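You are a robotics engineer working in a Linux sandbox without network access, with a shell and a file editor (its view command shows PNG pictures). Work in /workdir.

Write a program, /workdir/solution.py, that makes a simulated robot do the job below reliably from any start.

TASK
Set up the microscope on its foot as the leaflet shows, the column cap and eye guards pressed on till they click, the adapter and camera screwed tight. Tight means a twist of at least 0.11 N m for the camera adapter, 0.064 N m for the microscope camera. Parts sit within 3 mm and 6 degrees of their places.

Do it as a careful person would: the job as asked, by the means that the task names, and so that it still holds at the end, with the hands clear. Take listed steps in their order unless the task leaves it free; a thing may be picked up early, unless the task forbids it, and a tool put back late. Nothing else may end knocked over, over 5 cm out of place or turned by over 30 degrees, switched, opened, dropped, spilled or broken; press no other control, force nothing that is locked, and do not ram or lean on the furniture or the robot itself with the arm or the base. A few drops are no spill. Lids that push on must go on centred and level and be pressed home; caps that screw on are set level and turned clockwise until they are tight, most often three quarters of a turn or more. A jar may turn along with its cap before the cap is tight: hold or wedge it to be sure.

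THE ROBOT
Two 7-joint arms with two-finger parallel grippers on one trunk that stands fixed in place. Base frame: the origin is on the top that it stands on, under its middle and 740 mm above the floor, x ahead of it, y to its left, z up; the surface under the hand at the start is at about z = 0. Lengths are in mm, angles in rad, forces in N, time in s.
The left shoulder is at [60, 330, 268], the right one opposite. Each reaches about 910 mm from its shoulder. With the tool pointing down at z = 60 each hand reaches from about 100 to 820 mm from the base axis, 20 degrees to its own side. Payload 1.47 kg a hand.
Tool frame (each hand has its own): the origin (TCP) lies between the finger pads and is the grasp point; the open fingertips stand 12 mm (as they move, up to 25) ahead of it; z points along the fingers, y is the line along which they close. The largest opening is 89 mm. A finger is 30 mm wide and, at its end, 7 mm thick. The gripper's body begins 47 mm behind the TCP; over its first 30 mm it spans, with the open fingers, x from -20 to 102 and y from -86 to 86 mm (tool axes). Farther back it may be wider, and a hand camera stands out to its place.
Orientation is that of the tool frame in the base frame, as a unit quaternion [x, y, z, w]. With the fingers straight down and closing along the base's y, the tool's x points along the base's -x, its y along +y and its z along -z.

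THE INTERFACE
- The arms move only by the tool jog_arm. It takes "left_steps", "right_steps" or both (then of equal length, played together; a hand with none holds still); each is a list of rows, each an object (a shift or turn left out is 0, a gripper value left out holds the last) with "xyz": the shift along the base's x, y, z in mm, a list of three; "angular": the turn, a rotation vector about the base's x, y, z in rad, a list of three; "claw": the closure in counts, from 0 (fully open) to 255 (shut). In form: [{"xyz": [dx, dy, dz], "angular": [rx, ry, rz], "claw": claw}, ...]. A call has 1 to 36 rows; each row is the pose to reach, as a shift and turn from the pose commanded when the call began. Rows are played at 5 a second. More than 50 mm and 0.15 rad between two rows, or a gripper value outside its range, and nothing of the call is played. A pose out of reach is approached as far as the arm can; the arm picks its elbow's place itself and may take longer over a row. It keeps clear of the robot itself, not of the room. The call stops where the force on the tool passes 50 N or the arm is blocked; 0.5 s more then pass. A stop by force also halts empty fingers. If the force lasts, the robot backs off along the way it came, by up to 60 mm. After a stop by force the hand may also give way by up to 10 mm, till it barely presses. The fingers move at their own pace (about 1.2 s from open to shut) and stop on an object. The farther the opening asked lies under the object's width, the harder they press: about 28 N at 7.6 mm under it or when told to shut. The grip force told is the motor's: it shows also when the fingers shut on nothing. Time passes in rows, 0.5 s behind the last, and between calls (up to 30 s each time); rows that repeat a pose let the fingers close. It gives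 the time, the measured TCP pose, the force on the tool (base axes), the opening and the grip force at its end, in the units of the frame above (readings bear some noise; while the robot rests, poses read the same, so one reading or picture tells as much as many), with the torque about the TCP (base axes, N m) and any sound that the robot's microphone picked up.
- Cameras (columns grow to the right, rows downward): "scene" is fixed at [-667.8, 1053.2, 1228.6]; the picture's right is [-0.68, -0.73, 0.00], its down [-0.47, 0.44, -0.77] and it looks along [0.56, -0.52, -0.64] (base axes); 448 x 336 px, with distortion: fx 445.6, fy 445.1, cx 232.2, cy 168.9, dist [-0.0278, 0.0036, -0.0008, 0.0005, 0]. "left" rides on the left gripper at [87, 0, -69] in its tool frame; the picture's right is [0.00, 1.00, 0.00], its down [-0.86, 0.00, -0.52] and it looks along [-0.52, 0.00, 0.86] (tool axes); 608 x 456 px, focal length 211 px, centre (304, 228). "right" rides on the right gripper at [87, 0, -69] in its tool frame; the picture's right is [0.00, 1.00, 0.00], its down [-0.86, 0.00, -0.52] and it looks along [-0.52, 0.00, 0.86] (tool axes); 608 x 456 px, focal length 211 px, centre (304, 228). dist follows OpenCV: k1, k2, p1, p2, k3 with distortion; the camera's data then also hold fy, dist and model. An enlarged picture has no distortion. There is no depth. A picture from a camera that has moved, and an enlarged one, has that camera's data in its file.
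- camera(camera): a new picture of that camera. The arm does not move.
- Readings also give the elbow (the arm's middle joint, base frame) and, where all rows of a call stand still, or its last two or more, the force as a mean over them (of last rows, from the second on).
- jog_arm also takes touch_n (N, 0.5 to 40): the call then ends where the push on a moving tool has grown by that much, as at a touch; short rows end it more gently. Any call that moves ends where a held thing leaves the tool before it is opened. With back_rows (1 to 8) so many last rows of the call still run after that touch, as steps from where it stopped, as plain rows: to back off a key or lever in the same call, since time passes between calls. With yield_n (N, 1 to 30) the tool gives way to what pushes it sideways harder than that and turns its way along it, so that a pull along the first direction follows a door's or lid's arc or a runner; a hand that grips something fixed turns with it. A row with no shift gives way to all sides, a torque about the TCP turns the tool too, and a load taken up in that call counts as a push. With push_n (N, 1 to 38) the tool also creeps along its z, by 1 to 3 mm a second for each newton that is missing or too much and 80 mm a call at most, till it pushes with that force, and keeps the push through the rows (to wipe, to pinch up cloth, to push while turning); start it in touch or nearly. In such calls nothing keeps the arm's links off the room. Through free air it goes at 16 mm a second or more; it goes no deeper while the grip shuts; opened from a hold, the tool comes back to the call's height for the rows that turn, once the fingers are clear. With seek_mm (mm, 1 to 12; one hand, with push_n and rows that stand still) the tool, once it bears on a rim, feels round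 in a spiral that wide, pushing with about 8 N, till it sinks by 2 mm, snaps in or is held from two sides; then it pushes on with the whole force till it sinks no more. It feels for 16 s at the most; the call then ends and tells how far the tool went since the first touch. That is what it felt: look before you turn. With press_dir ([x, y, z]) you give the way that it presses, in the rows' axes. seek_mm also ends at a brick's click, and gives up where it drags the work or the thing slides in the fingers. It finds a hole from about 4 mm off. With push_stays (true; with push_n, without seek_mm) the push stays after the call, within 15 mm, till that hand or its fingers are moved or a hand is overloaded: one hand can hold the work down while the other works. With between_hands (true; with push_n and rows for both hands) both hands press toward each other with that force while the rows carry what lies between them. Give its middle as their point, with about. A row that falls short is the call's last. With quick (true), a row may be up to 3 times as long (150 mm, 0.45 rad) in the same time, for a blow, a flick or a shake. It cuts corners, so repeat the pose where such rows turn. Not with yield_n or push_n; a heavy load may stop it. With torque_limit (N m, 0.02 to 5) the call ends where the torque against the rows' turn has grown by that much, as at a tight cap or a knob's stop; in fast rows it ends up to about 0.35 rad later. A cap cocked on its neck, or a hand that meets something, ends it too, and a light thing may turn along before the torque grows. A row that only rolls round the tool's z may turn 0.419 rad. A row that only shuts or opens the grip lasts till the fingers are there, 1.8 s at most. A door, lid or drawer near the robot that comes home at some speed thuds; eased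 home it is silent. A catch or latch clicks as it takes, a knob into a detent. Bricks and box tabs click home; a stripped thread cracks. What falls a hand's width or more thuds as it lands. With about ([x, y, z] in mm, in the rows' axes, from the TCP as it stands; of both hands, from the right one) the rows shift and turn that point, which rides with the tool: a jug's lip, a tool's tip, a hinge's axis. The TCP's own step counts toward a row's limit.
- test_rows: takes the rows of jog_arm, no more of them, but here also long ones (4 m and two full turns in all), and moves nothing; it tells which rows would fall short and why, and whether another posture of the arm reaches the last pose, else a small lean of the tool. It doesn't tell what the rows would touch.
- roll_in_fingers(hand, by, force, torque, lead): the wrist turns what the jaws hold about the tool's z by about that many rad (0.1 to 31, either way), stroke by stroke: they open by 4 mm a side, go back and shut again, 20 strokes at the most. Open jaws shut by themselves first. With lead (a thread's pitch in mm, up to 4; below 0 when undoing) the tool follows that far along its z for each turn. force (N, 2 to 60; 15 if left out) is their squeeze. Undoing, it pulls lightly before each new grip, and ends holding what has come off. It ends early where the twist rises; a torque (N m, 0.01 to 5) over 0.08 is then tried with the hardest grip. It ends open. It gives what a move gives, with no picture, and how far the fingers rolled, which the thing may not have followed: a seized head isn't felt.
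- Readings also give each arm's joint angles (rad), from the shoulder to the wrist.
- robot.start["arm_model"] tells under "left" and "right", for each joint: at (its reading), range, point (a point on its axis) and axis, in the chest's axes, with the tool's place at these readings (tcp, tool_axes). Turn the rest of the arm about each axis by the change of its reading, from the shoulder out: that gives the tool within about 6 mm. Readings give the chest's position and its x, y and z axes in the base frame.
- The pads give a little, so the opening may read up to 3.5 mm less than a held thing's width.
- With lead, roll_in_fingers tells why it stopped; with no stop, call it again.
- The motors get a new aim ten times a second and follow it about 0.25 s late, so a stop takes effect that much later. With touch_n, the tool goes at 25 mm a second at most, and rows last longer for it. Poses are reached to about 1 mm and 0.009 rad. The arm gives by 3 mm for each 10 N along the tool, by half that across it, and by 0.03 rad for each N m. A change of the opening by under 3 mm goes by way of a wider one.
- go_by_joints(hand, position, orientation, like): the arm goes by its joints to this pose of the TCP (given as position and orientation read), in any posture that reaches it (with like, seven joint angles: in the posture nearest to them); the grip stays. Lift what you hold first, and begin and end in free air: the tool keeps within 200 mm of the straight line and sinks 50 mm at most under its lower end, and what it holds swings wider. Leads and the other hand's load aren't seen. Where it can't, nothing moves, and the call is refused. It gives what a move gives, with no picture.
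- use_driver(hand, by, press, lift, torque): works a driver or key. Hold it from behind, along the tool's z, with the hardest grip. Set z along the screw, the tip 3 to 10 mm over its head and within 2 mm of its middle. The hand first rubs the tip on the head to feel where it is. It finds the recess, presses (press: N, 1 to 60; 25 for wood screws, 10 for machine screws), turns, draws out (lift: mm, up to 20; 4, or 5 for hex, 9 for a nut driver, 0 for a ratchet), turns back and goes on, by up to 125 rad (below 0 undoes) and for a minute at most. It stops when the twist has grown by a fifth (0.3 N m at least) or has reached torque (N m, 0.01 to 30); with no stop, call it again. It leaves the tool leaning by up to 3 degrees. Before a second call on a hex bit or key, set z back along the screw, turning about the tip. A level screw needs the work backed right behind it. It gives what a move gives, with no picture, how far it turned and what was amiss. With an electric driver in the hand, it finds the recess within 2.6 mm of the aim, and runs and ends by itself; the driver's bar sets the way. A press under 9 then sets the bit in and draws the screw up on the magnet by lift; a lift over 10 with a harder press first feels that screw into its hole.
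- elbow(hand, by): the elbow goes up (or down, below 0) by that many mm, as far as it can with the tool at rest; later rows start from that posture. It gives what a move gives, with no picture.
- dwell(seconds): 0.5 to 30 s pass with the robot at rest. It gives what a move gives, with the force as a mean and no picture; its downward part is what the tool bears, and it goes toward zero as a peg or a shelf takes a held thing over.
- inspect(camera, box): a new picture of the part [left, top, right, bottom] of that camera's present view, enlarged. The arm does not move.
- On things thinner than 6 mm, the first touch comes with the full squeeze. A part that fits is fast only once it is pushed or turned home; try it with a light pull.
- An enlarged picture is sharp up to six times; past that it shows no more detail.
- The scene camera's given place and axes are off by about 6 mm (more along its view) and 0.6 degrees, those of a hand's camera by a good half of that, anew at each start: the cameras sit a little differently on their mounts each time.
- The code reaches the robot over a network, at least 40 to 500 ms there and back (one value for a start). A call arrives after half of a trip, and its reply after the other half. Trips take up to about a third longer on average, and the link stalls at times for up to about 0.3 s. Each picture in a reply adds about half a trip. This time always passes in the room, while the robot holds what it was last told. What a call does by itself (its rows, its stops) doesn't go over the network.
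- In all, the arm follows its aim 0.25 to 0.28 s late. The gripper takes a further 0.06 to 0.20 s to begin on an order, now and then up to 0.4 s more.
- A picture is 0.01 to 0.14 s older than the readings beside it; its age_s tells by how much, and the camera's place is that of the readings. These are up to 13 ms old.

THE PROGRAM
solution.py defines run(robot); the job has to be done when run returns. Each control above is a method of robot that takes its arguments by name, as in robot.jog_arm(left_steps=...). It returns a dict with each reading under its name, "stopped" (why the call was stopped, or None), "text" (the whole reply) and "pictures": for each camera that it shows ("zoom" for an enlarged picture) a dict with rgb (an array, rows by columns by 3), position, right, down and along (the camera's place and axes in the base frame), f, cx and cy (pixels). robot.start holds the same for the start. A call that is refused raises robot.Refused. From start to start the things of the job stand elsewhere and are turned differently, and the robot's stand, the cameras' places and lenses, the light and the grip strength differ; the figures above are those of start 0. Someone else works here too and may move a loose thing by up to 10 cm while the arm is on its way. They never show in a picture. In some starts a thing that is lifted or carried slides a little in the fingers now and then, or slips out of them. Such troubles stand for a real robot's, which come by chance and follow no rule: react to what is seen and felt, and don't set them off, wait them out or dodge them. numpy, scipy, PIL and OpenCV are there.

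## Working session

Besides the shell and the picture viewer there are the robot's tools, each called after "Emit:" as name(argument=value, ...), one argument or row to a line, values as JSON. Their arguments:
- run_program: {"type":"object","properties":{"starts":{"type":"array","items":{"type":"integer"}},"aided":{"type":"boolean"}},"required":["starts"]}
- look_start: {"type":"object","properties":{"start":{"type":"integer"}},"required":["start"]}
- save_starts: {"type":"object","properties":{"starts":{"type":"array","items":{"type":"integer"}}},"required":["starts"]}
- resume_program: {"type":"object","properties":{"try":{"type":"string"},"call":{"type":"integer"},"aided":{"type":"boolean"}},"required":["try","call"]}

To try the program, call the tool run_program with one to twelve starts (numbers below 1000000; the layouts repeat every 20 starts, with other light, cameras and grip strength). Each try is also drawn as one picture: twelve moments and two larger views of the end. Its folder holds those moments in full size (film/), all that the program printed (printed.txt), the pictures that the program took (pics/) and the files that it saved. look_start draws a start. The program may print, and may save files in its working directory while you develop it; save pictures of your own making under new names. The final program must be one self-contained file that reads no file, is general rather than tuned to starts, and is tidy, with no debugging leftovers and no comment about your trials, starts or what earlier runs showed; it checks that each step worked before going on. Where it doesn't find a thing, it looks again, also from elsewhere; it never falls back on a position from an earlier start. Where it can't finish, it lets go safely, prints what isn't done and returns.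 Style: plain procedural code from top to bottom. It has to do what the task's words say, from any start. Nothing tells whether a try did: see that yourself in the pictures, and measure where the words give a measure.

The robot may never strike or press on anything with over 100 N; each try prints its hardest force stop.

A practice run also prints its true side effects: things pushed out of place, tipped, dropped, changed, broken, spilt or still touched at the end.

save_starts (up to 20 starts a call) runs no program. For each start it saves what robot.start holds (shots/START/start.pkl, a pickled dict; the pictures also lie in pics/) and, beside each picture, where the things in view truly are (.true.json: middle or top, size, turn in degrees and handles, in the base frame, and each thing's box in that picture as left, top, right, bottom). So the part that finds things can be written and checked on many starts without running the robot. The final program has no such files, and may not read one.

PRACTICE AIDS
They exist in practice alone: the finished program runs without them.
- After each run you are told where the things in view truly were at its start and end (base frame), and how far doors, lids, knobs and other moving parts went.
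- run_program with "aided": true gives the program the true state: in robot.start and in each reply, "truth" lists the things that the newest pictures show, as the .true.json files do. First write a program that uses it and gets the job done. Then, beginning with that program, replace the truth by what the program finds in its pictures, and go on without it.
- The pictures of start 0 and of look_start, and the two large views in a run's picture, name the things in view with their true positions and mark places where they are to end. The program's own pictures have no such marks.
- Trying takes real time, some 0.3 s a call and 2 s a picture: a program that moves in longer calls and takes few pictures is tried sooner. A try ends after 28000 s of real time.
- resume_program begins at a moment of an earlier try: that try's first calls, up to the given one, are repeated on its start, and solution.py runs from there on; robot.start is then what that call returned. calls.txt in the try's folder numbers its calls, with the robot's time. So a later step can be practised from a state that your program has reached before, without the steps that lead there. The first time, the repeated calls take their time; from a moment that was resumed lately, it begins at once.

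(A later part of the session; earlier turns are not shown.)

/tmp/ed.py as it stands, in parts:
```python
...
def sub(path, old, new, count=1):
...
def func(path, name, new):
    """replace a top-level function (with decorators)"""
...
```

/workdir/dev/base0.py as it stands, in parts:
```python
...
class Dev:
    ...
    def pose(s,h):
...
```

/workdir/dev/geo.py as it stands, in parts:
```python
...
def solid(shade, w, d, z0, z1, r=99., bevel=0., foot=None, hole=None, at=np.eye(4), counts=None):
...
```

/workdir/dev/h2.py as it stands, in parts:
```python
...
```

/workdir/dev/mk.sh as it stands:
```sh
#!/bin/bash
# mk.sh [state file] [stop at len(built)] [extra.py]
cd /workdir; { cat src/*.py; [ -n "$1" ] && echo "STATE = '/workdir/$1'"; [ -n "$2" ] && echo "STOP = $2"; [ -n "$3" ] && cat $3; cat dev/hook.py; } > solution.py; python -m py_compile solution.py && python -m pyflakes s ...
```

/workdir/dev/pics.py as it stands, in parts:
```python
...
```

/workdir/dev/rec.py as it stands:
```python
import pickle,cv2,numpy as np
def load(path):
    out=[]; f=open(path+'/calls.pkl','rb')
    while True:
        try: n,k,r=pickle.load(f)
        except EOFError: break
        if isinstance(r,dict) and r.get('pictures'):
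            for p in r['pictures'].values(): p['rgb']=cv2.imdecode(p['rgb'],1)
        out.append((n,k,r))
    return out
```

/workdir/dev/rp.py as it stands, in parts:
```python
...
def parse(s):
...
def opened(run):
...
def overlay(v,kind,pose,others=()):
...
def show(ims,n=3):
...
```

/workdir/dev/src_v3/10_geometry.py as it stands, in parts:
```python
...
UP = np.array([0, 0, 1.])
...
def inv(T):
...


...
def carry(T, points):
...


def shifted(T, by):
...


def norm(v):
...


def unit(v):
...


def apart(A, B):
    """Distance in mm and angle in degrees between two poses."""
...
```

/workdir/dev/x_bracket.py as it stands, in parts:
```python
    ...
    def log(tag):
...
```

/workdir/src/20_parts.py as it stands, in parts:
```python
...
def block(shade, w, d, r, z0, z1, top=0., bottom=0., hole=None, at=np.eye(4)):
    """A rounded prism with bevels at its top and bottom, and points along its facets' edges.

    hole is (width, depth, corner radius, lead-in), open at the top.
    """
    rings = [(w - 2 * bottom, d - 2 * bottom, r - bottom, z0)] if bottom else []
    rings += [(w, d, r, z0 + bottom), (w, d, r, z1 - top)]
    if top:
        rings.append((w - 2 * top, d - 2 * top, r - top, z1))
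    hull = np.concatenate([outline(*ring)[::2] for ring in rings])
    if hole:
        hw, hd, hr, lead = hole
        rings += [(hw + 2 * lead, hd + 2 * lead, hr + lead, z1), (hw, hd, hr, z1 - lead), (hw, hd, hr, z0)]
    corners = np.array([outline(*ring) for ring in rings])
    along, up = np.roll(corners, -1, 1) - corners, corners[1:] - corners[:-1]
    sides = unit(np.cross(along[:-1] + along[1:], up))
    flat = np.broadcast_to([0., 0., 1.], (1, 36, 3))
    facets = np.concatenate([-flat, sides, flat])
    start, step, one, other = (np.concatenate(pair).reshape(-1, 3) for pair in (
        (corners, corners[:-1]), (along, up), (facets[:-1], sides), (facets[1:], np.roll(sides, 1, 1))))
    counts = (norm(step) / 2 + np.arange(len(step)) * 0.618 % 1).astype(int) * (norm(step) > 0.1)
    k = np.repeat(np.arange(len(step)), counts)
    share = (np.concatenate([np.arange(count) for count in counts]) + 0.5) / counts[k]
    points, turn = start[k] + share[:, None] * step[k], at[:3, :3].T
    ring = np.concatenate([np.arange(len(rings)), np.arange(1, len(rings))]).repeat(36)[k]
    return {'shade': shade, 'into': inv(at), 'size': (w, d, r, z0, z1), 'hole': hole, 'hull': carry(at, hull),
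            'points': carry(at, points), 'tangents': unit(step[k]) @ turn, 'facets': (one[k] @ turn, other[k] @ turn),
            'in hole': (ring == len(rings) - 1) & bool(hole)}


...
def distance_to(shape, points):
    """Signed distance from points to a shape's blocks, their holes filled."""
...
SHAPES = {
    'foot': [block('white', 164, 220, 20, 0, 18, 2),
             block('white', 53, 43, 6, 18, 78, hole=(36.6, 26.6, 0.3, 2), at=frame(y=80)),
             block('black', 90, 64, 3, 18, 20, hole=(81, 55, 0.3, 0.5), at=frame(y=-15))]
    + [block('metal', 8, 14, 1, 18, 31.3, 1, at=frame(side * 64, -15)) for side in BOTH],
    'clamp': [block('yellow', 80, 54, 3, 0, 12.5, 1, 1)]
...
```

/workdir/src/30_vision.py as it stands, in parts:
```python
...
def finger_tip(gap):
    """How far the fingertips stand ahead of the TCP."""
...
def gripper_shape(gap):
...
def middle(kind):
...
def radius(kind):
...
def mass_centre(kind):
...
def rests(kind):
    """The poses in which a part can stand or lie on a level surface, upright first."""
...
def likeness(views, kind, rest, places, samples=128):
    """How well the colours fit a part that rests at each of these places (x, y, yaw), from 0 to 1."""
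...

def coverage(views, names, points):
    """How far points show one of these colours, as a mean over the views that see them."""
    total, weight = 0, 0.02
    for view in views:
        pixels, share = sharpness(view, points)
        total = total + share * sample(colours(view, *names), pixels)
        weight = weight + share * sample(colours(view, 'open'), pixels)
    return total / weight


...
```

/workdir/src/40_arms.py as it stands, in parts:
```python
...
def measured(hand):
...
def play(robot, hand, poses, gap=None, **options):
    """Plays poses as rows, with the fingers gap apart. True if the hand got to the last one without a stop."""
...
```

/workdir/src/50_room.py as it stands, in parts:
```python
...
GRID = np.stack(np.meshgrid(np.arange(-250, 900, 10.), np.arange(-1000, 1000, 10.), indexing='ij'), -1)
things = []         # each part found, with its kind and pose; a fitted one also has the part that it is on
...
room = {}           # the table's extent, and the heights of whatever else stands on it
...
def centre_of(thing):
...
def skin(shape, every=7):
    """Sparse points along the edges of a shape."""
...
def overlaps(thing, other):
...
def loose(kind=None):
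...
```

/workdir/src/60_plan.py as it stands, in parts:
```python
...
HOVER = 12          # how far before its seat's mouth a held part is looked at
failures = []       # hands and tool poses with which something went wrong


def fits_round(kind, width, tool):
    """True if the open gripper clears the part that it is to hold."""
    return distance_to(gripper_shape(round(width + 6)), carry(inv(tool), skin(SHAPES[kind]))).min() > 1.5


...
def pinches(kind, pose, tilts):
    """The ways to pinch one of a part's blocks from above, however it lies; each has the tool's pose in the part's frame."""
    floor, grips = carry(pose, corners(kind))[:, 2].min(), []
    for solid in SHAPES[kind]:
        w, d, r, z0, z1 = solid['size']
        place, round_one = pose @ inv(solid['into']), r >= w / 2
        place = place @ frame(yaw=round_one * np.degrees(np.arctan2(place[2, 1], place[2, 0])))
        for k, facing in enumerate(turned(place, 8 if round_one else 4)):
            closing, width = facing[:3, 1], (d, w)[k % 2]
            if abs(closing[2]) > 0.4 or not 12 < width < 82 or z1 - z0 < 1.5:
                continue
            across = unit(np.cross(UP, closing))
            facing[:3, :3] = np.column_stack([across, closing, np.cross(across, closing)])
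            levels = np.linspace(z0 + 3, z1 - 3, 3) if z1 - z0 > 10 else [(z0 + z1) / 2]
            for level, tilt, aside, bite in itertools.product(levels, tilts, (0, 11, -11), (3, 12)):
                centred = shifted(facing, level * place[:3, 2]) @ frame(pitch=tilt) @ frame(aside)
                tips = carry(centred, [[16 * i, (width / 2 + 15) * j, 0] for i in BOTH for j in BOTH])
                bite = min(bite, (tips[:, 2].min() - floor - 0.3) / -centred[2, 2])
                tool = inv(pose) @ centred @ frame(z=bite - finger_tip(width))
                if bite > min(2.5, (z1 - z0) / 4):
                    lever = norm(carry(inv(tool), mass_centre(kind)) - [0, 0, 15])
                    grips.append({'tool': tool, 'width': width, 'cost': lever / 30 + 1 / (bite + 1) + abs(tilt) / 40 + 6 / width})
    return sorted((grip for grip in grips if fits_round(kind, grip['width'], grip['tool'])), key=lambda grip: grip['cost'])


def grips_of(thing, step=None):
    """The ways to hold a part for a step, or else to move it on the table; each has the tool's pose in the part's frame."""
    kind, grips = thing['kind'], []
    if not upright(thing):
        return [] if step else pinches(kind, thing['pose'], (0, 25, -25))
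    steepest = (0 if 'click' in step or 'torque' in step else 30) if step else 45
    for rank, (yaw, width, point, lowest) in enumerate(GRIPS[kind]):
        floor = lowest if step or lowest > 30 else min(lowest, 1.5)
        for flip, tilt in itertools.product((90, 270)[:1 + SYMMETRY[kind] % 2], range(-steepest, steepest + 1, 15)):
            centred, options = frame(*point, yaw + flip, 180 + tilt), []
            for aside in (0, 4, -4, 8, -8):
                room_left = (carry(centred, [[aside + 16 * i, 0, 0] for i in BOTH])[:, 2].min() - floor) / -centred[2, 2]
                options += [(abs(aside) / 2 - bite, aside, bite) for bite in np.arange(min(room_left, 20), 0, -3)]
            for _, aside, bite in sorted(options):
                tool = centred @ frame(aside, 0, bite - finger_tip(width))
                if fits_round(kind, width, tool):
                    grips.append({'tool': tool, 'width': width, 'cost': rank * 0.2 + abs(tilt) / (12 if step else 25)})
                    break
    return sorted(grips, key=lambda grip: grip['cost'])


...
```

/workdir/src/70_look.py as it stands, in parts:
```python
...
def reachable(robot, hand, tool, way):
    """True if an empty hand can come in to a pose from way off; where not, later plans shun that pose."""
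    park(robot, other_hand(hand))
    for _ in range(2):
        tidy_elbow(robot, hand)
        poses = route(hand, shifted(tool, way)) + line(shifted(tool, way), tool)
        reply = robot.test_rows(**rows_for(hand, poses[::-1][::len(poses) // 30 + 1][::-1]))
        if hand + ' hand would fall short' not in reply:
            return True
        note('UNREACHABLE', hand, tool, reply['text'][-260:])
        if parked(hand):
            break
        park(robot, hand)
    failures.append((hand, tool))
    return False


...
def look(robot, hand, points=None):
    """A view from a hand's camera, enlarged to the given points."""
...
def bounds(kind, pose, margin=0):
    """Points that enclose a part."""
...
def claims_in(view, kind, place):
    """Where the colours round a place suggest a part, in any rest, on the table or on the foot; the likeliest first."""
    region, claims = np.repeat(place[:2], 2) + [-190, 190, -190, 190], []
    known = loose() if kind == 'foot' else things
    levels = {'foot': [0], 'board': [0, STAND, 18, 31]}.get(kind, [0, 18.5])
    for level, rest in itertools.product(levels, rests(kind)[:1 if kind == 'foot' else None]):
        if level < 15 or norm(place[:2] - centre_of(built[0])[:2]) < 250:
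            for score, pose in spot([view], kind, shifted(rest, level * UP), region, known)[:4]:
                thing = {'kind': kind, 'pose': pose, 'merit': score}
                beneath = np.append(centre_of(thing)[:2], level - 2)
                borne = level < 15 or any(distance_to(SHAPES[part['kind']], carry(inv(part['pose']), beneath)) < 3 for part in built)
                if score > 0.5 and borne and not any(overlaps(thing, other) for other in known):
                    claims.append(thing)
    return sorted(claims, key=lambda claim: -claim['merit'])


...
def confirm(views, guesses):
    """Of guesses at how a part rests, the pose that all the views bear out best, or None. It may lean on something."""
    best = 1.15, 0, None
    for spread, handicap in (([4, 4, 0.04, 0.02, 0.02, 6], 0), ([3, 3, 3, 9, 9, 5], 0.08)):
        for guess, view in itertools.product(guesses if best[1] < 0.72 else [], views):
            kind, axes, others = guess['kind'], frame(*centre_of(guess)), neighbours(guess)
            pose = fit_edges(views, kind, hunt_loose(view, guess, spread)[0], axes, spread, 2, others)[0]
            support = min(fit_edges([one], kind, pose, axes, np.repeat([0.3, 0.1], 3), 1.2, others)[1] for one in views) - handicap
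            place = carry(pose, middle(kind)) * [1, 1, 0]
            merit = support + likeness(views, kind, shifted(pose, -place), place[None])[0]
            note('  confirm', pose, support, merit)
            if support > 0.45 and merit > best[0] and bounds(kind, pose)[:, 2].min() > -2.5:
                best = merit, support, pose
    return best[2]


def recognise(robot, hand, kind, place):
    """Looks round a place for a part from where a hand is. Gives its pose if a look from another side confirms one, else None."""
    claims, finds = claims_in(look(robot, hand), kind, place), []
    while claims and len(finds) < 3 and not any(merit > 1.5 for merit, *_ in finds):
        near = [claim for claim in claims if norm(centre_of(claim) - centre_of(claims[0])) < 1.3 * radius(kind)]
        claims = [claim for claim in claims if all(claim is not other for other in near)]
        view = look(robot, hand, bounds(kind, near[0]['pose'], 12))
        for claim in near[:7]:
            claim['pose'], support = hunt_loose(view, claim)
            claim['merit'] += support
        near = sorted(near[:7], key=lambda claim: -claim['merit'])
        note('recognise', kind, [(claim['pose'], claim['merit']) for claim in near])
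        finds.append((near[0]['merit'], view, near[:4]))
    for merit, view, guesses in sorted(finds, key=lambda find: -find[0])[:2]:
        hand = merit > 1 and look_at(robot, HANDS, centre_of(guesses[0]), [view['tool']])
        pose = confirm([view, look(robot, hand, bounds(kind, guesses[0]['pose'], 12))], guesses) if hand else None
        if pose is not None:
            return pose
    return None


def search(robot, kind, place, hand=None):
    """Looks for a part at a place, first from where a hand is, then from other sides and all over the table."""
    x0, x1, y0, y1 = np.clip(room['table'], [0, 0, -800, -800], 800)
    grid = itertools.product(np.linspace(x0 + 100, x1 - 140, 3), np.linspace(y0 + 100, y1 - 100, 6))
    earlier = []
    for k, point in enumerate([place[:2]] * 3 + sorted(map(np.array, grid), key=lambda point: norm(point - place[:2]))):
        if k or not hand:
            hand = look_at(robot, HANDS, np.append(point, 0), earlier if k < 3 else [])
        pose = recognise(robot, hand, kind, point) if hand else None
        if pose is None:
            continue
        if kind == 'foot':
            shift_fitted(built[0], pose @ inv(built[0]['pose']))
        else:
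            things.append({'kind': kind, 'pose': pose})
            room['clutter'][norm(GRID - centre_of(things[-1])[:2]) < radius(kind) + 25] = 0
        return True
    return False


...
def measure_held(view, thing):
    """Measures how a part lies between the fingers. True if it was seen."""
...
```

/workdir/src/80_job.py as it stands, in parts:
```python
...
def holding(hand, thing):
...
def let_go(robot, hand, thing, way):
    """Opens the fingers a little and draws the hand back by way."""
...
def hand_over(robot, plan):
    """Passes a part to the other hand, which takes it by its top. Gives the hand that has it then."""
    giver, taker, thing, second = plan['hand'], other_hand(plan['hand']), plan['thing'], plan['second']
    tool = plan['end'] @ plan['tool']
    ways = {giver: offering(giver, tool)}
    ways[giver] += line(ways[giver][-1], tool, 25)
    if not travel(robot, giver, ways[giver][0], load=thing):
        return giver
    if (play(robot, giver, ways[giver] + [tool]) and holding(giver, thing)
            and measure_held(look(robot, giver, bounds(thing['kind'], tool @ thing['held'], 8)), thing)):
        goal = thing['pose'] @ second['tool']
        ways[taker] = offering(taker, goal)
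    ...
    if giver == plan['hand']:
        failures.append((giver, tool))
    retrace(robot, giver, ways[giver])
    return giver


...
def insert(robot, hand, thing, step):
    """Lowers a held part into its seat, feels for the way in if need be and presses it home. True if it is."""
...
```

```bash
cd /workdir; cat > dev/lg.py <<'EOF'
"""lg.py run from_pattern [n-th] [max lines] [width]: compact log of one case/step"""
import sys,re
run,pat=sys.argv[1:3]; nth=int(sys.argv[3]) if len(sys.argv)>3 else 1; mx=int(sys.argv[4]) if len(sys.argv)>4 else 45; w=int(sys.argv[5]) if len(sys.argv)>5 else 170
L=open('/workdir/runs/%s/log.txt'%run).read().split('\n')
i=[k for k,l in enumerate(L) if re.search(pat,l)][nth-1]
out=[]; conf=[]
for l in L[i:]:
    if out and re.search(r' (CASE|STEP) ',l): break
    if ' confirm ' in l: conf.append(l); continue
    if conf: out.append(max(conf,key=lambda l:float(l.split()[-1]))); conf=[]
    if re.search(r'travel.*True None| elbow ',l): continue
    if ' recognise ' in l:
        l=re.sub(r'\) \(.*','',l)
        if float(l.rstrip(')').split()[-1])<1: continue
    out.append(l)
for l in out[:mx]:
    l=re.sub(r' t\d+ +',' ',l,1); l=re.sub(r'(-?\d+)\.(\d)\d?(?=[,\]])',lambda m:m.group(0) if abs(int(m.group(1)))<10 else m.group(1),l); l=l.replace(', ',',').replace('-0.0','0').replace('0.0,','0,')
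    l=l.replace('the force on the tool changed by as much as was asked','TOUCH'); l=re.sub(r'; the commanded pose.*','',l); l=re.sub(r'head pan,tilt: \[.*?\]','',l)
    print(l[:w])
print(len(out),'lines')
EOF
python dev/lg.py 024_start68 'CASE head' 1 42; python dev/lg.py 024_start70 'CASE head' 1 36
```

```text
279 CASE head 02:01:28 cpu 163
283 seen head [424,-427,0.0][71,0,0.0] 0.88 (1.07 0.33)
286 gripped [0.17,-0.77,-0.11] 54.1 27.7 [-0.7,0.4,1.0]
290 DROPPED head [399,-367,167][-19,6.6,175] heard: thud
293 recognise head (([566,-286,24][31,0,62] 1.25
294 recognise head (([336,-470,40][-139,-66,-90] 1.58
299 confirm [336,-470,39][-140,-66,-90] 0.74 1.52
299 FOUND head [336,-470,39][-140,-66,-90]
299 PLAN head 3.73 right [41,-26,33][-113,-57,90] None (38 38 [-31,-6.5,38][90,0,-180] [434,-23,304][-58,-40,-22])
303 seen head [336,-469,39][-139,-66,-90] 0.76 (0.35 0.24)
305 gripped [0.48,-0.39,0.53] 38.9 27.9 [0.6,-0.1,3.5]
312 held head [-1.4,-0.7,0.5][-2.3,0.9,0.5] 0.5
319 held head [-1.2,-0.7,0.5][-3.6,1.2,-0.1] 0.65
320 set down head [153,-621,39][66,-66,-89] 0.03 stopped in row 12 (right hand): TOUCH
322 PLAN head 3.68 right [41,-26,33][66,57,-90] None (38 38 [-31,-6.5,38][90,0,-180] [434,-23,304][-58,-40,-22])
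326 seen head [152,-618,39][67,-66,-90] 0.76 (1.54 1.11)
329 gripped [-0.15,-0.71,1.32] 38.2 27.5 [1.9,-0.2,3.9]
337 held head [2.2,-0.2,-0.4][-3.2,-1.9,0.9] 0.69
342 HANDOVER False [0.9,0.2,-28][0.3,0,-0.4] stopped in row 7 (left hand): TOUCH
354 held head [-0.6,0.2,0.6][-0.6,3.4,0.1] 0.84
355 set down head [96,-583,40][-143,-66,-89] 0.32 stopped in row 12 (right hand): TOUCH
357 PLAN head 3.54 right [9.5,0,-3.3][180,90,0.0] None (55.6 54 [0,19,41][90,0,180] [428,-24,225][-75,-43,-20])
360 seen head [95,-583,39][-143,-66,-90] 0.79 (1.4 0.67)
361 MISSED head stopped in row 11 (right hand): TOUCH
363 PLAN head 3.84 right [41,-26,33][-113,-57,90] None (38 38 [-31,-6.5,38][90,0,-180] [434,-23,304][-58,-40,-22])
367 seen head [99,-582,39][-144,-66,-90] 0.79 (4.5 0.46)
369 gripped [-0.11,-0.4,1.02] 38.8 27.9 [0.5,-0.3,3.4]
377 held head [-1.9,-0.7,-0.2][-3.8,1.8,-0.6] 0.8
382 HANDOVER False [-0.4,0.9,-29][0.2,0,-0.1] stopped in row 6 (left hand): TOUCH
394 held head [0.2,0,-0.2][-0.4,-0.7,-0.3] 0.87
395 set down head [131,-576,40][157,-67,-90] 0.53 stopped in row 12 (right hand): TOUCH
397 PLAN head 3.83 right [41,-26,33][-113,-57,90] None (38 38 [-31,-6.5,38][90,0,-180] [434,-23,304][-58,-40,-22])
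400 seen head [131,-576,39][157,-66,-90] 0.79 (1.5 0.45)
403 gripped [-0.38,-0.13,1.12] 38.2 28.3 [-0.8,0.6,2.8]
411 held head [-1.6,-0.2,0][-3.3,1.6,-0.7] 0.85
416 HANDOVER False [2.0,-1.0,-29][0.3,-0.1,-0.2] stopped in row 7 (left hand): TOUCH
428 held head [0.5,0,0.0][-0.2,-2.1,-0.1] 0.85
429 set down head [121,-576,40][172,-66,-89] 0.27 stopped in row 12 (right hand): TOUCH
431 PLAN head 3.83 right [41,-26,33][-113,-57,90] None (38 38 [-31,-6.5,38][90,0,-180] [434,-23,304][-58,-40,-22])
434 seen head [121,-576,39][172,-66,-90] 0.8 (1.66 0.36)
436 gripped [09,0.01,1.32] 38.8 27.5 [-1.2,0.1,2.7]
444 held head [-1.4,-0.4,-0.2][-2.4,1.3,-0.1] 0.52
47 lines
103 CASE head 01:51:57 cpu 117
106 seen head [460,-248,0.0][86,0,0.0] 0.75 (0.67 0.35)
110 gripped [-0.26,-0.5,-0.25] 54.0 27.8 [-0.1,1.5,0.0]
114 DROPPED head [400,-160,213][176,47,171] heard: thud
123 recognise head (([573,41,24][31,0.1,62] 1.11
130 confirm [572,43,24][28,0.1,62] 0.23 0.74
135 recognise head (([523,-180,73][79,0,145] 1.64
140 confirm [523,-179,73][79,0,145] 0.86 1.57
140 FOUND head [523,-179,73][79,0,145]
140 PLAN head 3.16 left [0,13,10][-90,35,0.0] None (54 54 [0,8.3,63][-90,0,180] [430,34,244][0,0,72])
143 seen head [523,-179,73][79,0,145] 0.85 (0.36 0.02)
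148 gripped [0.04,0.37,-0.66] 54.1 27.8 [-0.6,0.1,0.9]
156 held head [-0.1,0.2,-0.5][0.4,-0.3,0.2] 0.86
161 passed [-0.4,-1.6,-4.7][0.1,-0.2,0.2] 22.1 54 [0.5,-8.2,2.2] 
161 HANDOVER False [-0.4,-1.6,-4.7][0.1,-0.2,0.2] 
171 held head [0,0,-0.1][0,-0.1,0.1] 0.88
172 set down head [524,-185,73][-105,0.1,145] 0.68 stopped in row 13 (left hand): TOUCH
174 PLAN head 2.6 left [0,13,10][-90,35,0.0] None (54 54 [0,8.3,63][-90,0,180] [430,34,244][0,0,72])
177 seen head [523,-184,73][-105,0,145] 0.8 (2.04 0.15)
179 gripped [0.32,0.75,0.24] 53.9 27.8 [0.1,1.0,0.0]
185 held head [4.4,0.2,0.7][-0.1,1.3,-0.1] 0.85
191 passed [-0.1,-1.7,-4.6][0.2,-0.2,0.1] 21.9 54 [-0.6,-8.6,1.7] 
191 HANDOVER False [-0.1,-1.7,-4.6][0.2,-0.2,0.1] 
201 held head [0.3,0.1,4.2][0,-0.8,0.1] 0.82
202 set down head [523,-188,73][-120,-0.2,144] 0.47 stopped in row 12 (left hand): TOUCH
204 PLAN head 2.81 right [0,13,10][90,-35,0.0] None (54 54 [0,8.3,63][-90,0,180] [430,-34,244][180,0,72])
212 seen head [521,-187,73][-120,0,145] 0.85 (1.99 0.16)
215 gripped [0.63,-0.37,0.44] 54.1 27.7 [0.7,-0.6,0.4]
221 held head [0,-0.2,-0.4][0,-0.2,0] 0.89
226 passed [-0.1,1.8,-4.4][0,-0.3,0.1] 22.0 54 [-1.3,7.9,1.9] 
226 HANDOVER False [-0.1,1.8,-4.4][0,-0.3,0.1] 
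237 held head [-0.1,0,-0.1][0,-0.1,0.1] 0.8
238 set down head [88,-86,73][44,0.2,145] 0.39 stopped in row 13 (right hand): TOUCH
240 PLAN head 3.06 right [0,13,10][90,-35,0.0] None (54 54 [0,8.3,63][-90,0,180] [430,-34,244][180,0,72])
243 seen head [89,-86,73][45,0,145] 0.82 (2.04 0.06)
247 gripped [-0.47,0.52,-0.25] 54.1 27.3 [-0.2,-1.0,2.2]
54 lines/workdir/dev/lg.py:17: DeprecationWarning: 'count' is passed as positional argument
  l=re.sub(r' t\d+ +',' ',l,1); l=re.sub(r'(-?\d+)\.(\d)\d?(?=[,\]])',lambda m:m.group(0) if abs(int(m.group(1)))<10 else m.group(1),l); l=l.replace(', ',',').replace('-0.0','0').replace('0.0,','0,')
/workdir/dev/lg.py:17: DeprecationWarning: 'count' is passed as positional argument
  l=re.sub(r' t\d+ +',' ',l,1); l=re.sub(r'(-?\d+)\.(\d)\d?(?=[,\]])',lambda m:m.group(0) if abs(int(m.group(1)))<10 else m.group(1),l); l=l.replace(', ',',').replace('-0.0','0').replace('0.0,','0,')
```

```bash
cd /workdir && sed -i 's/,l,1); l=re/,l,count=1); l=re/' dev/lg.py; python dev/lg.py 024_start69 'CASE bracket' 1 24; python dev/lg.py 024_start71 'CASE head' 1 36 | grep -E "PLAN|passed|HANDOVER|MISS"; python dev/lg.py 024_start70 'CASE eyepiece' 1 36| grep -E "PLAN|passed|HANDOVER|MISS|seen|FOUND"; grep -h " passed " runs/02[34]*/log.txt | cut -d' ' -f4-15 | cut -c1-70
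```

```text
144 CASE bracket 01:53:48 cpu 95
149 seen bracket [457,250,0.0][-90,0,0] 0.67 (1.03 0.23)
151 gripped [0.01,0.66,0.77] 40.5 27.0 [0.1,-0.3,1.0]
155 DROPPED bracket [435,176,247][89,4.0,162] 
166 recognise bracket (([392,136,28][1.8,-73,-90] 1.05
167 recognise bracket (([337,84,56][-155,90,-152] 1.0
172 confirm [393,136,28][1.8,-73,-90] 0.22 0.97
185 recognise bracket (([404,102,69][91,63,179] 1.1
191 confirm [394,137,28][3.1,-73,-90] 0.24 1.0
205 recognise bracket (([285,-4.5,38][-88,-0.1,-90] 1.01
212 confirm [300,-41,69][-89,63,179] 0.11 0.7
220 recognise bracket (([628,-133,28][76,-73,-90] 1.02
229 confirm [631,-132,28][72,-73,-90] 0.24 0.7
257 RESULT bracket None None timeout
14 lines
147 PLAN head 2.55 right [0,-13,5.4][90,13,0] None (53.8 54 [0,19,54][-90,0,180] [425,-33,242][0,30,-83])
152 MISSED head stopped in row 17 (right hand): TOUCH
154 PLAN head 3.25 right [0,-13,5.4][-90,-13,0.0] None (53.8 54 [0,19,54][-90,0,180] [425,-33,242][0,30,-83])
159 MISSED head stopped in row 17 (right hand): TOUCH
161 PLAN head 4.15 right [0,8.3,12][180,0,0.0] None (72 54 [0,19,41][-90,0,180] [434,-34,250][-135,-90,45])
183 passed [0.1,-0.4,-0.4][-0.3,-0.1,0.2] 54.1 54 [-0.8,0,-0.1] 
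183 HANDOVER True [0.1,-0.4,-0.4][-0.3,-0.1,0.2] 
335 seen eyepiece [318,-139,0][43,0,0] 0.82 (1.08 0.59)
350 FOUND eyepiece [267,-241,14][-151,-11,90]
350 PLAN eyepiece 8.41 left [2.4,12,41][-101,90,0] (eyepiece [505,-204,14][168,-11,90]) False
355 seen eyepiece [267,-241,14][-151,-11,90] 0.76 (0.13 0.41)
364 PLAN eyepiece 2.65 left [2.5,12,-1.0][78,-90,0.0] None (23 30.2 [0,0,44][-135,0,-180] [428,17,232][7.9,-3.3,45])
368 seen eyepiece [507,-203,14][168,-11,90] 0.83 (2.12 0.18)
382 passed [-0.2,-0.5,-0.2][0.2,-0.1,-0.1] 30.1 30.2 [-1.9,0.2,0.2] 
382 HANDOVER True [-0.2,-0.5,-0.2][0.2,-0.1,-0.1] 
[-0.8, -0.5, -0.1][-0.4, -0.1, 0.2] 25.9 26.4 [-0.8, -0.6, 0.1] 
[0.0, -0.1, 0.0][-0.1, -0.2, 0.2] 56.2 56 [-2.1, 0.5, 0.3] 
[0.2, -0.3, -0.5][-0.1, 0.2, -0.3] 46.3 46 [-0.4, 0.4, -1.1] stops so
[-0.7, 0.0, -0.5][0.1, 0.6, -0.2] 80.3 80 [-0.4, -0.4, -0.6] stops so
[-0.4, -0.0, -0.1][-0.0, 0.2, -0.3] 53.9 54 [0.6, -1.0, -0.5] 
[-0.0, -0.2, -0.2][-0.2, -0.0, -0.1] 26.4 26.4 [0.4, 0.1, 1.3] 
[0.0, 0.5, -0.2][0.1, 0.3, 0.1] 32.1 32 [-0.1, -0.1, 0.9] 
[1.3, 0.2, -0.2][-0.0, -0.3, -0.2] 29.7 30.2 [1.2, -0.3, 0.7] 
[-0.2, -0.2, -0.5][-0.1, 0.2, -0.0] 29.7 30.2 [0.3, 0.3, 0.0] 
[-0.4, -0.4, -0.6][0.0, 0.3, 0.0] 52.1 52 [0.0, -0.7, -0.4] 
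[-0.6, 0.3, 0.6][-0.5, -0.1, 0.1] 30.1 30 [1.1, -0.6, -0.3] 
[-0.4, -1.6, -4.7][0.1, -0.2, 0.2] 22.1 54 [0.5, -8.2, 2.2] 
[-0.1, -1.7, -4.6][0.2, -0.2, 0.1] 21.9 54 [-0.6, -8.6, 1.7] 
[-0.1, 1.8, -4.4][-0.0, -0.3, 0.1] 22.0 54 [-1.3, 7.9, 1.9] 
[0.3, 1.9, -5.5][-0.0, -0.2, -0.3] 22.0 54 [-0.1, 9.1, 2.1] 
[0.3, 2.1, -4.8][0.0, -0.1, -0.2] 21.9 54 [0.1, 7.6, 2.9] 
[-0.2, -0.5, -0.2][0.2, -0.1, -0.1] 30.1 30.2 [-1.9, 0.2, 0.2] 
[-0.3, -0.2, 0.1][0.1, -0.0, 0.2] 14.8 15 [-1.5, -0.2, 1.0] 
[-0.0, -0.3, -0.7][0.1, 0.3, 0.3] 29.0 30 [0.0, -0.5, 0.3] 
[0.1, -0.4, -0.4][-0.3, -0.1, 0.2] 54.1 54 [-0.8, 0.0, -0.1] 
[-0.4, -0.0, 0.8][0.2, -0.3, 0.0] 15.0 15 [-0.8, 0.3, 0.5] 
```

```bash
cd /workdir && python dev/pics.py 024_start69 166 172 185 && python - <<'EOF'
import sys; sys.path.insert(0,'/workdir/dev')
from rec import load
C=load('/workdir/runs/024_start70')
for i in range(157,162):
    n,k,r=C[i]; print(i,n,r['stopped'],[l for l in r['text'].split('\n') if not l.startswith(('time','left_','right_','chest'))][:6],r['right_position'],r['right_ft_force'])
EOF
```

```text
157 jog_arm None ["right joints allow a turn about the tool's z of: [2.269, -4.014]"] [430.9, -200.1, 289.5] [-0.9, 1.0, 0.1]
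158 jog_arm None ["right joints allow a turn about the tool's z of: [2.269, -5.411]"] [432.0, -201.4, 286.3] [0.8, -0.1, 0.3]
159 jog_arm None ["right joints allow a turn about the tool's z of: [2.094, -3.84]"] [430.6, -71.1, 288.3] [0.4, 0.6, -0.1]
160 jog_arm None ["right joints allow a turn about the tool's z of: [2.094, -3.84]"] [430.3, -22.5, 272.5] [-0.3, 0.1, 0.9]
161 jog_arm None ["right joints allow a turn about the tool's z of: [2.094, -3.84]"] [432.3, -27.4, 274.4] [0.5, -8.2, 2.2]
```

View /workdir/v/a.png

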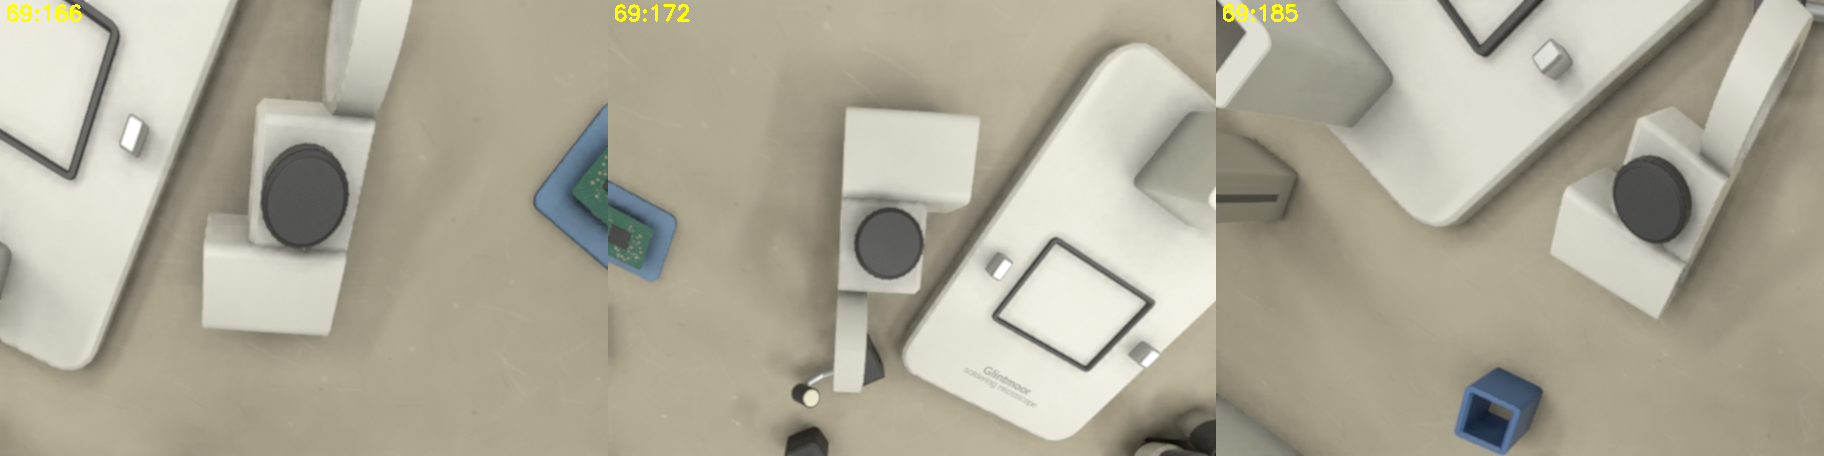

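```bash
cd /workdir/dev && cat > a.py <<'EOF'
from rp import *
C,L,view=opened('024_start69')
for l in L:
    if l.startswith(('166 ','165 ')): print(l[:900])
T=parse([l for l in L if l.startswith('166 ')][0])[0]
V=[view(i) for i in (166,172,185)]
ims=[overlay(v,'bracket',T) for v in V]
print([r[2,:3].round(2) for r in rests('bracket')])
show(ims)
EOF
python a.py
```

```text
166 t476 recognise bracket (([392.8, 136.1, 28.8][1.8, -73.9, -90.1] 1.05) ([369.5, 45.8, 56.2][87.8, -90.0, 163.6] 0.94) ([342.0, 194.1, 28.8][155.7, -73.9, -90.0] 0.9) ([389.0, 81.0, 85.2][82.8, 0.0, 155.6] 0.88) ([341.5, 142.0, 20.2][4.3, -0.1, -90.0] 0.84))
[array([0., 0., 1.]), array([-0.  ,  0.41, -0.91]), array([1., 0., 0.]), array([-1.,  0.,  0.]), array([-0.96, -0.28,  0.  ]), array([ 0.96, -0.28, -0.  ]), array([-0.89,  0.  , -0.45]), array([ 0., -1.,  0.])]
```

View /workdir/v/a.png

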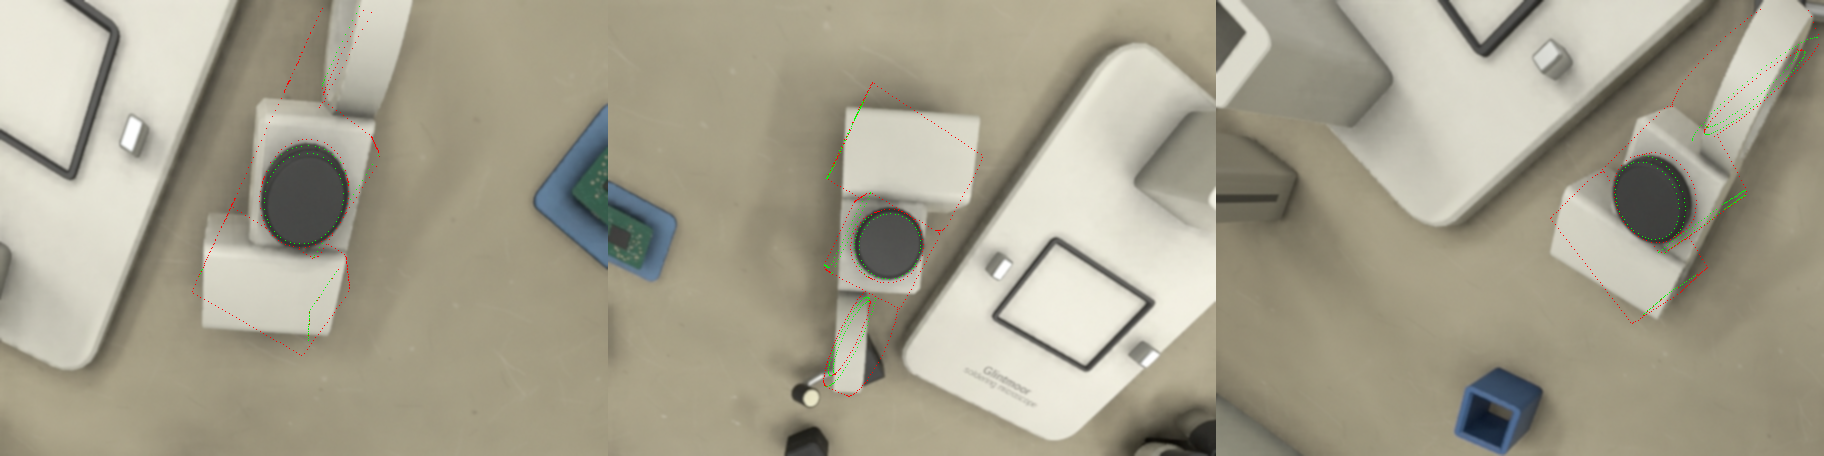

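```bash
cd /workdir && cat > /tmp/e1.py <<'EOF'
import sys; sys.path.insert(0,'/workdir/dev')
from ed import *
sub('20_parts.py',"'size': (w, d, r, z0, z1), 'hole': hole, 'hull': carry(at, hull),\n            'points'","'size': (w, d, r, z0, z1), 'bevel': max(top, bottom), 'hole': hole,\n            'hull': carry(at, hull), 'points'")
sub('20_parts.py',"""carry(at, points), 'tangents': unit(step[k]) @ turn, 'facets': (one[k] @ turn, other[k] @ turn),
            'in hole'""","""carry(at, points), 'tangents': unit(step[k]) @ turn,
            'facets': (one[k] @ turn, other[k] @ turn), 'in hole'""")
func('60_plan.py','fits_round','''
def fits_round(kind, gap, tool, way=0 * UP):
    """True if the open gripper clears the part that it is to hold, also as it draws back by way."""
    gripper, shifts = gripper_shape(round(gap)), np.arange(0, norm(way) + 1, 10)[:, None, None] * unit(way)
    return (distance_to(SHAPES[kind], carry(tool, skin(gripper[4::3])) + shifts).min() > 1.5
            and distance_to(gripper, carry(inv(tool), skin(SHAPES[kind]) - shifts)).min() > 1.5)
''')
sub('60_plan.py',"if fits_round(kind, width, tool):","if fits_round(kind, width + 6, tool):")
sub('60_plan.py','''                if bite > min(2.5, (z1 - z0) / 4):
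                    lever = norm(carry(inv(tool), mass_centre(kind)) - [0, 0, 15])
                    grips.append({'tool': tool, 'width': width, 'cost': lever / 30 + 1 / (bite + 1) + abs(tilt) / 40 + 6 / width})
    return sorted((grip for grip in grips if fits_round(kind, grip['width'], grip['tool'])), key=lambda grip: grip['cost'])''',
'''                pad = carry(tool, PAD + [0, width / 2, finger_tip(width)])
                flat = np.abs(carry(solid['into'], pad)[:, 2] - (z0 + z1) / 2) < (z1 - z0) / 2 - solid['bevel']
                pad = pad[flat & (distance_to([solid], pad) < 1.2)]
                if len(pad) > 1 and all(fits_round(kind, width + spare, tool, 40 * pose[2, :3]) for spare in (6, 14)):
                    cost = norm(pad.mean(0) - mass_centre(kind) - tool[:3, 1] * width / 2) / 30 + 3 / np.sqrt(len(pad))
                    cost += sum(tried == kind and sum(apart(tool, other)) < 20 for tried, other in failures)
                    grips.append({'tool': tool, 'width': width, 'cost': cost + abs(tilt) / 40 + 6 / width})
    return sorted(grips, key=lambda grip: grip['cost'])''')
sub('60_plan.py',"failures = []       # hands and tool poses with which something went wrong",
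"PAD = np.array([[x, 0, -z] for x in range(-12, 13, 4) for z in range(1, 22, 3)])      # points on a pad, from the fingertip\nfailures = []       # tool poses with which something went wrong, each with its hand or, in a part's frame, that kind")
sub('80_job.py','''    if (play(robot, giver, ways[giver] + [tool]) and holding(giver, thing)
            and measure_held(look(robot, giver, bounds(thing['kind'], tool @ thing['held'], 8)), thing)):
        goal = thing['pose'] @ second['tool']''','''    if play(robot, giver, ways[giver] + [tool]) and holding(giver, thing):
        thing['pose'] = measured(giver) @ thing['held']
        measure_held(look(robot, giver, bounds(thing['kind'], thing['pose'], 8)), thing)
        goal = thing['pose'] @ second['tool']''')
sub('80_job.py',"        failures.append((giver, tool))\n","        failures.extend([(giver, tool), (thing['kind'], second['tool'])])\n")
sub('80_job.py','''    failures.append((hand, tool))
    let_go(robot, hand, thing, (above''','''    failures.extend([(hand, tool), (kind, plan['tool'])])
    let_go(robot, hand, thing, (above''')
sub('70_look.py','''    known = loose() if kind == 'foot' else things
''','''    known = built * (kind != 'foot') + [thing for thing in loose() if colour_fit([view], thing['kind'], thing['pose']) > 0.55]
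''')
sub('70_look.py','''            place = carry(pose, middle(kind)) * [1, 1, 0]
            merit = support + likeness(views, kind, shifted(pose, -place), place[None])[0]
''','''            merit = support + colour_fit(views, kind, pose)
''')
sub('30_vision.py','def coverage(','''def colour_fit(views, kind, pose):
    """How well the colours fit a part in one pose."""
    place = carry(pose, middle(kind)) * [1, 1, 0]
    return likeness(views, kind, shifted(pose, -place), place[None])[0]


def coverage(''')
sub('70_look.py','''            things.append({'kind': kind, 'pose': pose})
            room['clutter'][norm(GRID - centre_of(things[-1])[:2]) < radius(kind) + 25] = 0''','''            found = {'kind': kind, 'pose': pose}
            things[:] = [thing for thing in things if 'on' in thing or not overlaps(found, thing)] + [found]
            room['clutter'][norm(GRID - centre_of(found)[:2]) < radius(kind) + 25] = 0''')
EOF
python /tmp/e1.py && cd dev && timeout 570 python h2.py head bracket zoom lamp board cap guard column | cut -c1-150
```

```text
head [-0.  -0.2 -1. ] 5.2s 3.88 150 left 53.8 [-0.   0.7 15.2] [0.  0.2 1. ] | 54 [ 0.  19.3 19.6] [422.2  33.9 245.5]
head [-0.   0.9  0.5] 5.7s 4.27 96 right 53.8 [ 0.   2.4 -8.2] [-0.  -0.9 -0.5] | 54 [ 0.  19.3 32.8] [430.  -22.3 222.9]
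head [-0.7  0.   0.7] 10.5s 6.87 63 right 31.9 [-28.8 -39.3  55.9] [ 0.7 -0.  -0.7] | 31.9 [ 31.  -45.4  48. ] [421.3 -13.6 218.8]
head [ 0.7 -0.   0.7] 8.6s 6.34 63 right 31.9 [ 34.3 -26.8  43.2] [-0.7  0.  -0.7] | 31.9 [-31.  -45.4  48. ] [438.7 -13.7 218.8]
head [ 0.9 -0.3 -0.2] 5.2s 4.75 84 right 38 [ 28.3 -27.1  42.7] [-0.9  0.3  0.2] | 54 [ 0.  19.3 28.6] [431.5 -26.3 226.7]
head [ 0.9 -0.4  0. ] 7.3s 4.64 97 right 31.9 [ 20.  -34.6  57.9] [-0.9  0.4 -0. ] | 54 [ 0.  19.3 19.6] [434.2 -23.2 224. ]
head [-0.9 -0.3 -0.4] 5.6s 5.24 76 left 38 [-29.5 -27.6  42.7] [0.9 0.3 0.4] | 54 [ 0.  19.3 28.6] [439.6  27.8 230.8]
head [-0.9 -0.4  0. ] 4.3s 5.18 98 left 31.9 [-20.  -34.5  57.9] [ 0.9  0.4 -0. ] | 54 [ 0.  19.3 19.6] [436.4  23.2 304.5]
head [-0.9 -0.3  0.3] 7.2s 5.67 98 left 31.9 [-20.1 -35.3  54.9] [ 0.9  0.3 -0.3] | 54 [ 0.  19.3 19.6] [350.4  19.9 221.1]
head [ 0.9 -0.3  0.3] 7.3s 4.92 99 right 31.9 [ 20.1 -35.3  54.9] [-0.9  0.3 -0.3] | 54 [ 0.  19.3 19.6] [436.2 -19.9 221.7]
head [ 0.   0.6 -0.8] 6.5s 3.63 161 right 53.8 [  0.  -15.9  15.8] [-0.  -0.6  0.8] | 54 [ 0.  19.3 19.6] [430.  -34.6 244.2]
head [ 0. -1.  0.] 2.8s 3.96 89 left 53.8 [-0.   3.  -3.3] [ 0.  1. -0.] | 54 [ 0.  19.3 19.6] [430.   21.1 222. ]
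bracket [-0.   0.4 -0.9] 4.9s 4.57 199 left 50.8 [ -0.  -15.    9.4] [-0.  -0.4  0.9] | 50.8 [ 0.  0. 20.] [430.   42.7 295.9]
bracket [1. 0. 0.] 5.2s 5.15 94 right 34.5 [ 26.9 -42.   24. ] [-1.  0. -0.] | 50.8 [ 0.  0. 29.] [476.2 -22.6 214.2]
bracket [-1.  0.  0.] 7.4s 5.40 98 right 34.5 [-26.9 -42.   24. ] [ 1.  0. -0.] | 50.8 [ 0.  0. 29.] [372.1 -22.6 242.1]
bracket [-1.  -0.3  0. ] 7.0s 5.24 59 right 34.5 [-27.  -41.2  24. ] [1.  0.3 0. ] | 50.8 [ 0.  0. 20.] [381.1 -12.1 212.8]
bracket [ 1.  -0.3 -0. ] 5.0s 5.18 55 right 34.5 [ 26.9 -41.6  24.4] [-1.   0.1  0.1] | 50.8 [ 0.  0. 29.] [488.8 -19.1 239.8]
bracket [-0.9  0.  -0.5] 3.4s 6.68 39 right 34.5 [-40.3 -49.1  31. ] [ 0.7 -0.5  0.5] | 50.8 [ 0. 11. 20.] [385.1 -43.2 256.2]
bracket [ 0. -1.  0.] 2.8s 5.21 112 right 65.8 [ -0. -83.  14.] [-0.  1. -0.] | 50.8 [ 0.  0. 20.] [430.1  15.5 189.3]
zoom [-0.  1.  0.] 3.4s 3.98 64 right 46.6 [  0. -12.   3.] [ 0. -1. -0.] | 56 [ 0.   0.  51.9] [429.7 -33.9 216.1]
zoom [-0.8 -0.6  0. ] 1.5s 3.85 36 left 46.6 [9.5 7.4 3. ] [ 0.8  0.6 -0. ] | 56 [ 0.   0.  42.9] [424.5  33.9 216.5]
zoom [-0.8  0.6 -0. ] 1.8s 3.87 32 right 46.6 [ 9.5 -7.4  3. ] [ 0.8 -0.6  0. ] | 56 [ 0.   0.  42.9] [424.4 -33.9 216.5]
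zoom [1. 0. 0.] 10.0s 3.47 166 left 56 [-12.   -0.   43.9] [-1.  0. -0.] | 56 [ 0.  0. 68.] [421.2  33.9 217.2]
zoom [ 0.9 -0.  -0.3] 5.2s 3.09 137 left 56 [-11.3  -0.   33.7] [-0.9 -0.   0.3] | 56 [ 0.   0.  51.9] [432.6  39.2 222.4]
zoom [-0.  0. -1.] 6.3s 2.80 280 right 56 [ 0.  -0.  41.7] [ 0. -0.  1.] | 56 [ 0.   0.  51.9] [430. -48. 250.]
lamp [ 1.  -0.  -0.2] 14.5s 4.25 233 left 31.4 [-14.2   0.   -4.9] [-1.   0.   0.2] | 31.4 [ 0.  0. 17.] [433.9  22.5 223.4]
lamp [-0.   1.  -0.2] 8.5s 3.55 98 left 25.4 [ -0.  -13.9   3. ] [-0.  -1.   0.2] | 31.4 [ 0.  0. 17.] [422.8  26.5 228.2]
lamp [ 0.  -1.  -0.2] 8.0s 3.80 99 left 25.4 [-0.  13.9  3. ] [0.  1.  0.2] | 31.4 [ 0.  0. 17.] [437.2  26.5 308.2]
lamp [-1.   0.   0.2] 13.8s 4.58 228 left 31.4 [ 9.  -0.   6.4] [ 1.  -0.  -0.2] | 15 [15.4  0.  45.2] [433.1  26.8 227.6]
lamp [ 0.5  0.8 -0.4] 0.8s 18.00 0
lamp [ 0.5 -0.8 -0.4] 1.1s 18.00 0
board [-0.  0. -1.] 1.1s 3.56 20 left 52 [-0.  -0.   1.8] [ 0. -0.  1.] | 30 [0.  0.  0.3] [430.    1.5 250. ]
board [ 0. -1.  0.] 0.6s 3.57 28 left 52 [ 0.  12.   0.8] [ 0.  1. -0.] | 30 [0.  0.  0.3] [430.    1.1 248.9]
board [-0.  1.  0.] 0.6s 3.69 28 right 52 [  0.  -12.    0.8] [-0. -1. -0.] | 30 [0.  0.  0.3] [430.   -1.1 248.9]
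cap [-0.  0. -1.] 27.3s 4.80 336 left 30 [ 7.2 -7.2  6.9] [ 0.3 -0.3  0.9] | 30 [0. 0. 8.] [430.2   6.8 248.5]
cap [1.  0.2 0. ] 10.3s 6.30 108 right 30 [-7.5 -1.5 -1.6] [-0.9 -0.2  0.4] | 30 [0. 0. 8.] [429.5  -5.9 246.3]
guard [0.2 1.  0. ] 9.7s 4.23 108 right 35 [-2.  -9.9 -0.4] [-0.2 -0.9  0.4] | 35 [0. 0. 8.] [429.4  -5.9 246.3]
column [-0.  1. -0.] 2.1s 5.50 108 right 36 [  0. -12.  92.] [-0. -1.  0.] | 36 [  0.   0. 169.] [430.  -68.6 181.4]
column [ 1. -0. -0.] 3.7s 5.62 216 left 26 [-12.   0.  92.] [-1.  0.  0.] | 36 [  0.   0. 169.] [447.8  68.6 183.7]
column [-0.8 -0.6  0. ] 0.9s 18.00 0
column [-0.  0. -1.] 3.4s 6.00 112 right 36 [ 0.   8.7 99.4] [-0.  -0.4  0.9] | 36 [  0.   0. 169.] [430.  -94.7 229. ]
```

```bash
cd /workdir && dev/mk.sh && rm -rf dev/src_v4 && cp -r src dev/src_v4; df -h /workdir | tail -1
```

```text
/dev/vda        252G  4.6G   77G   6% /
```

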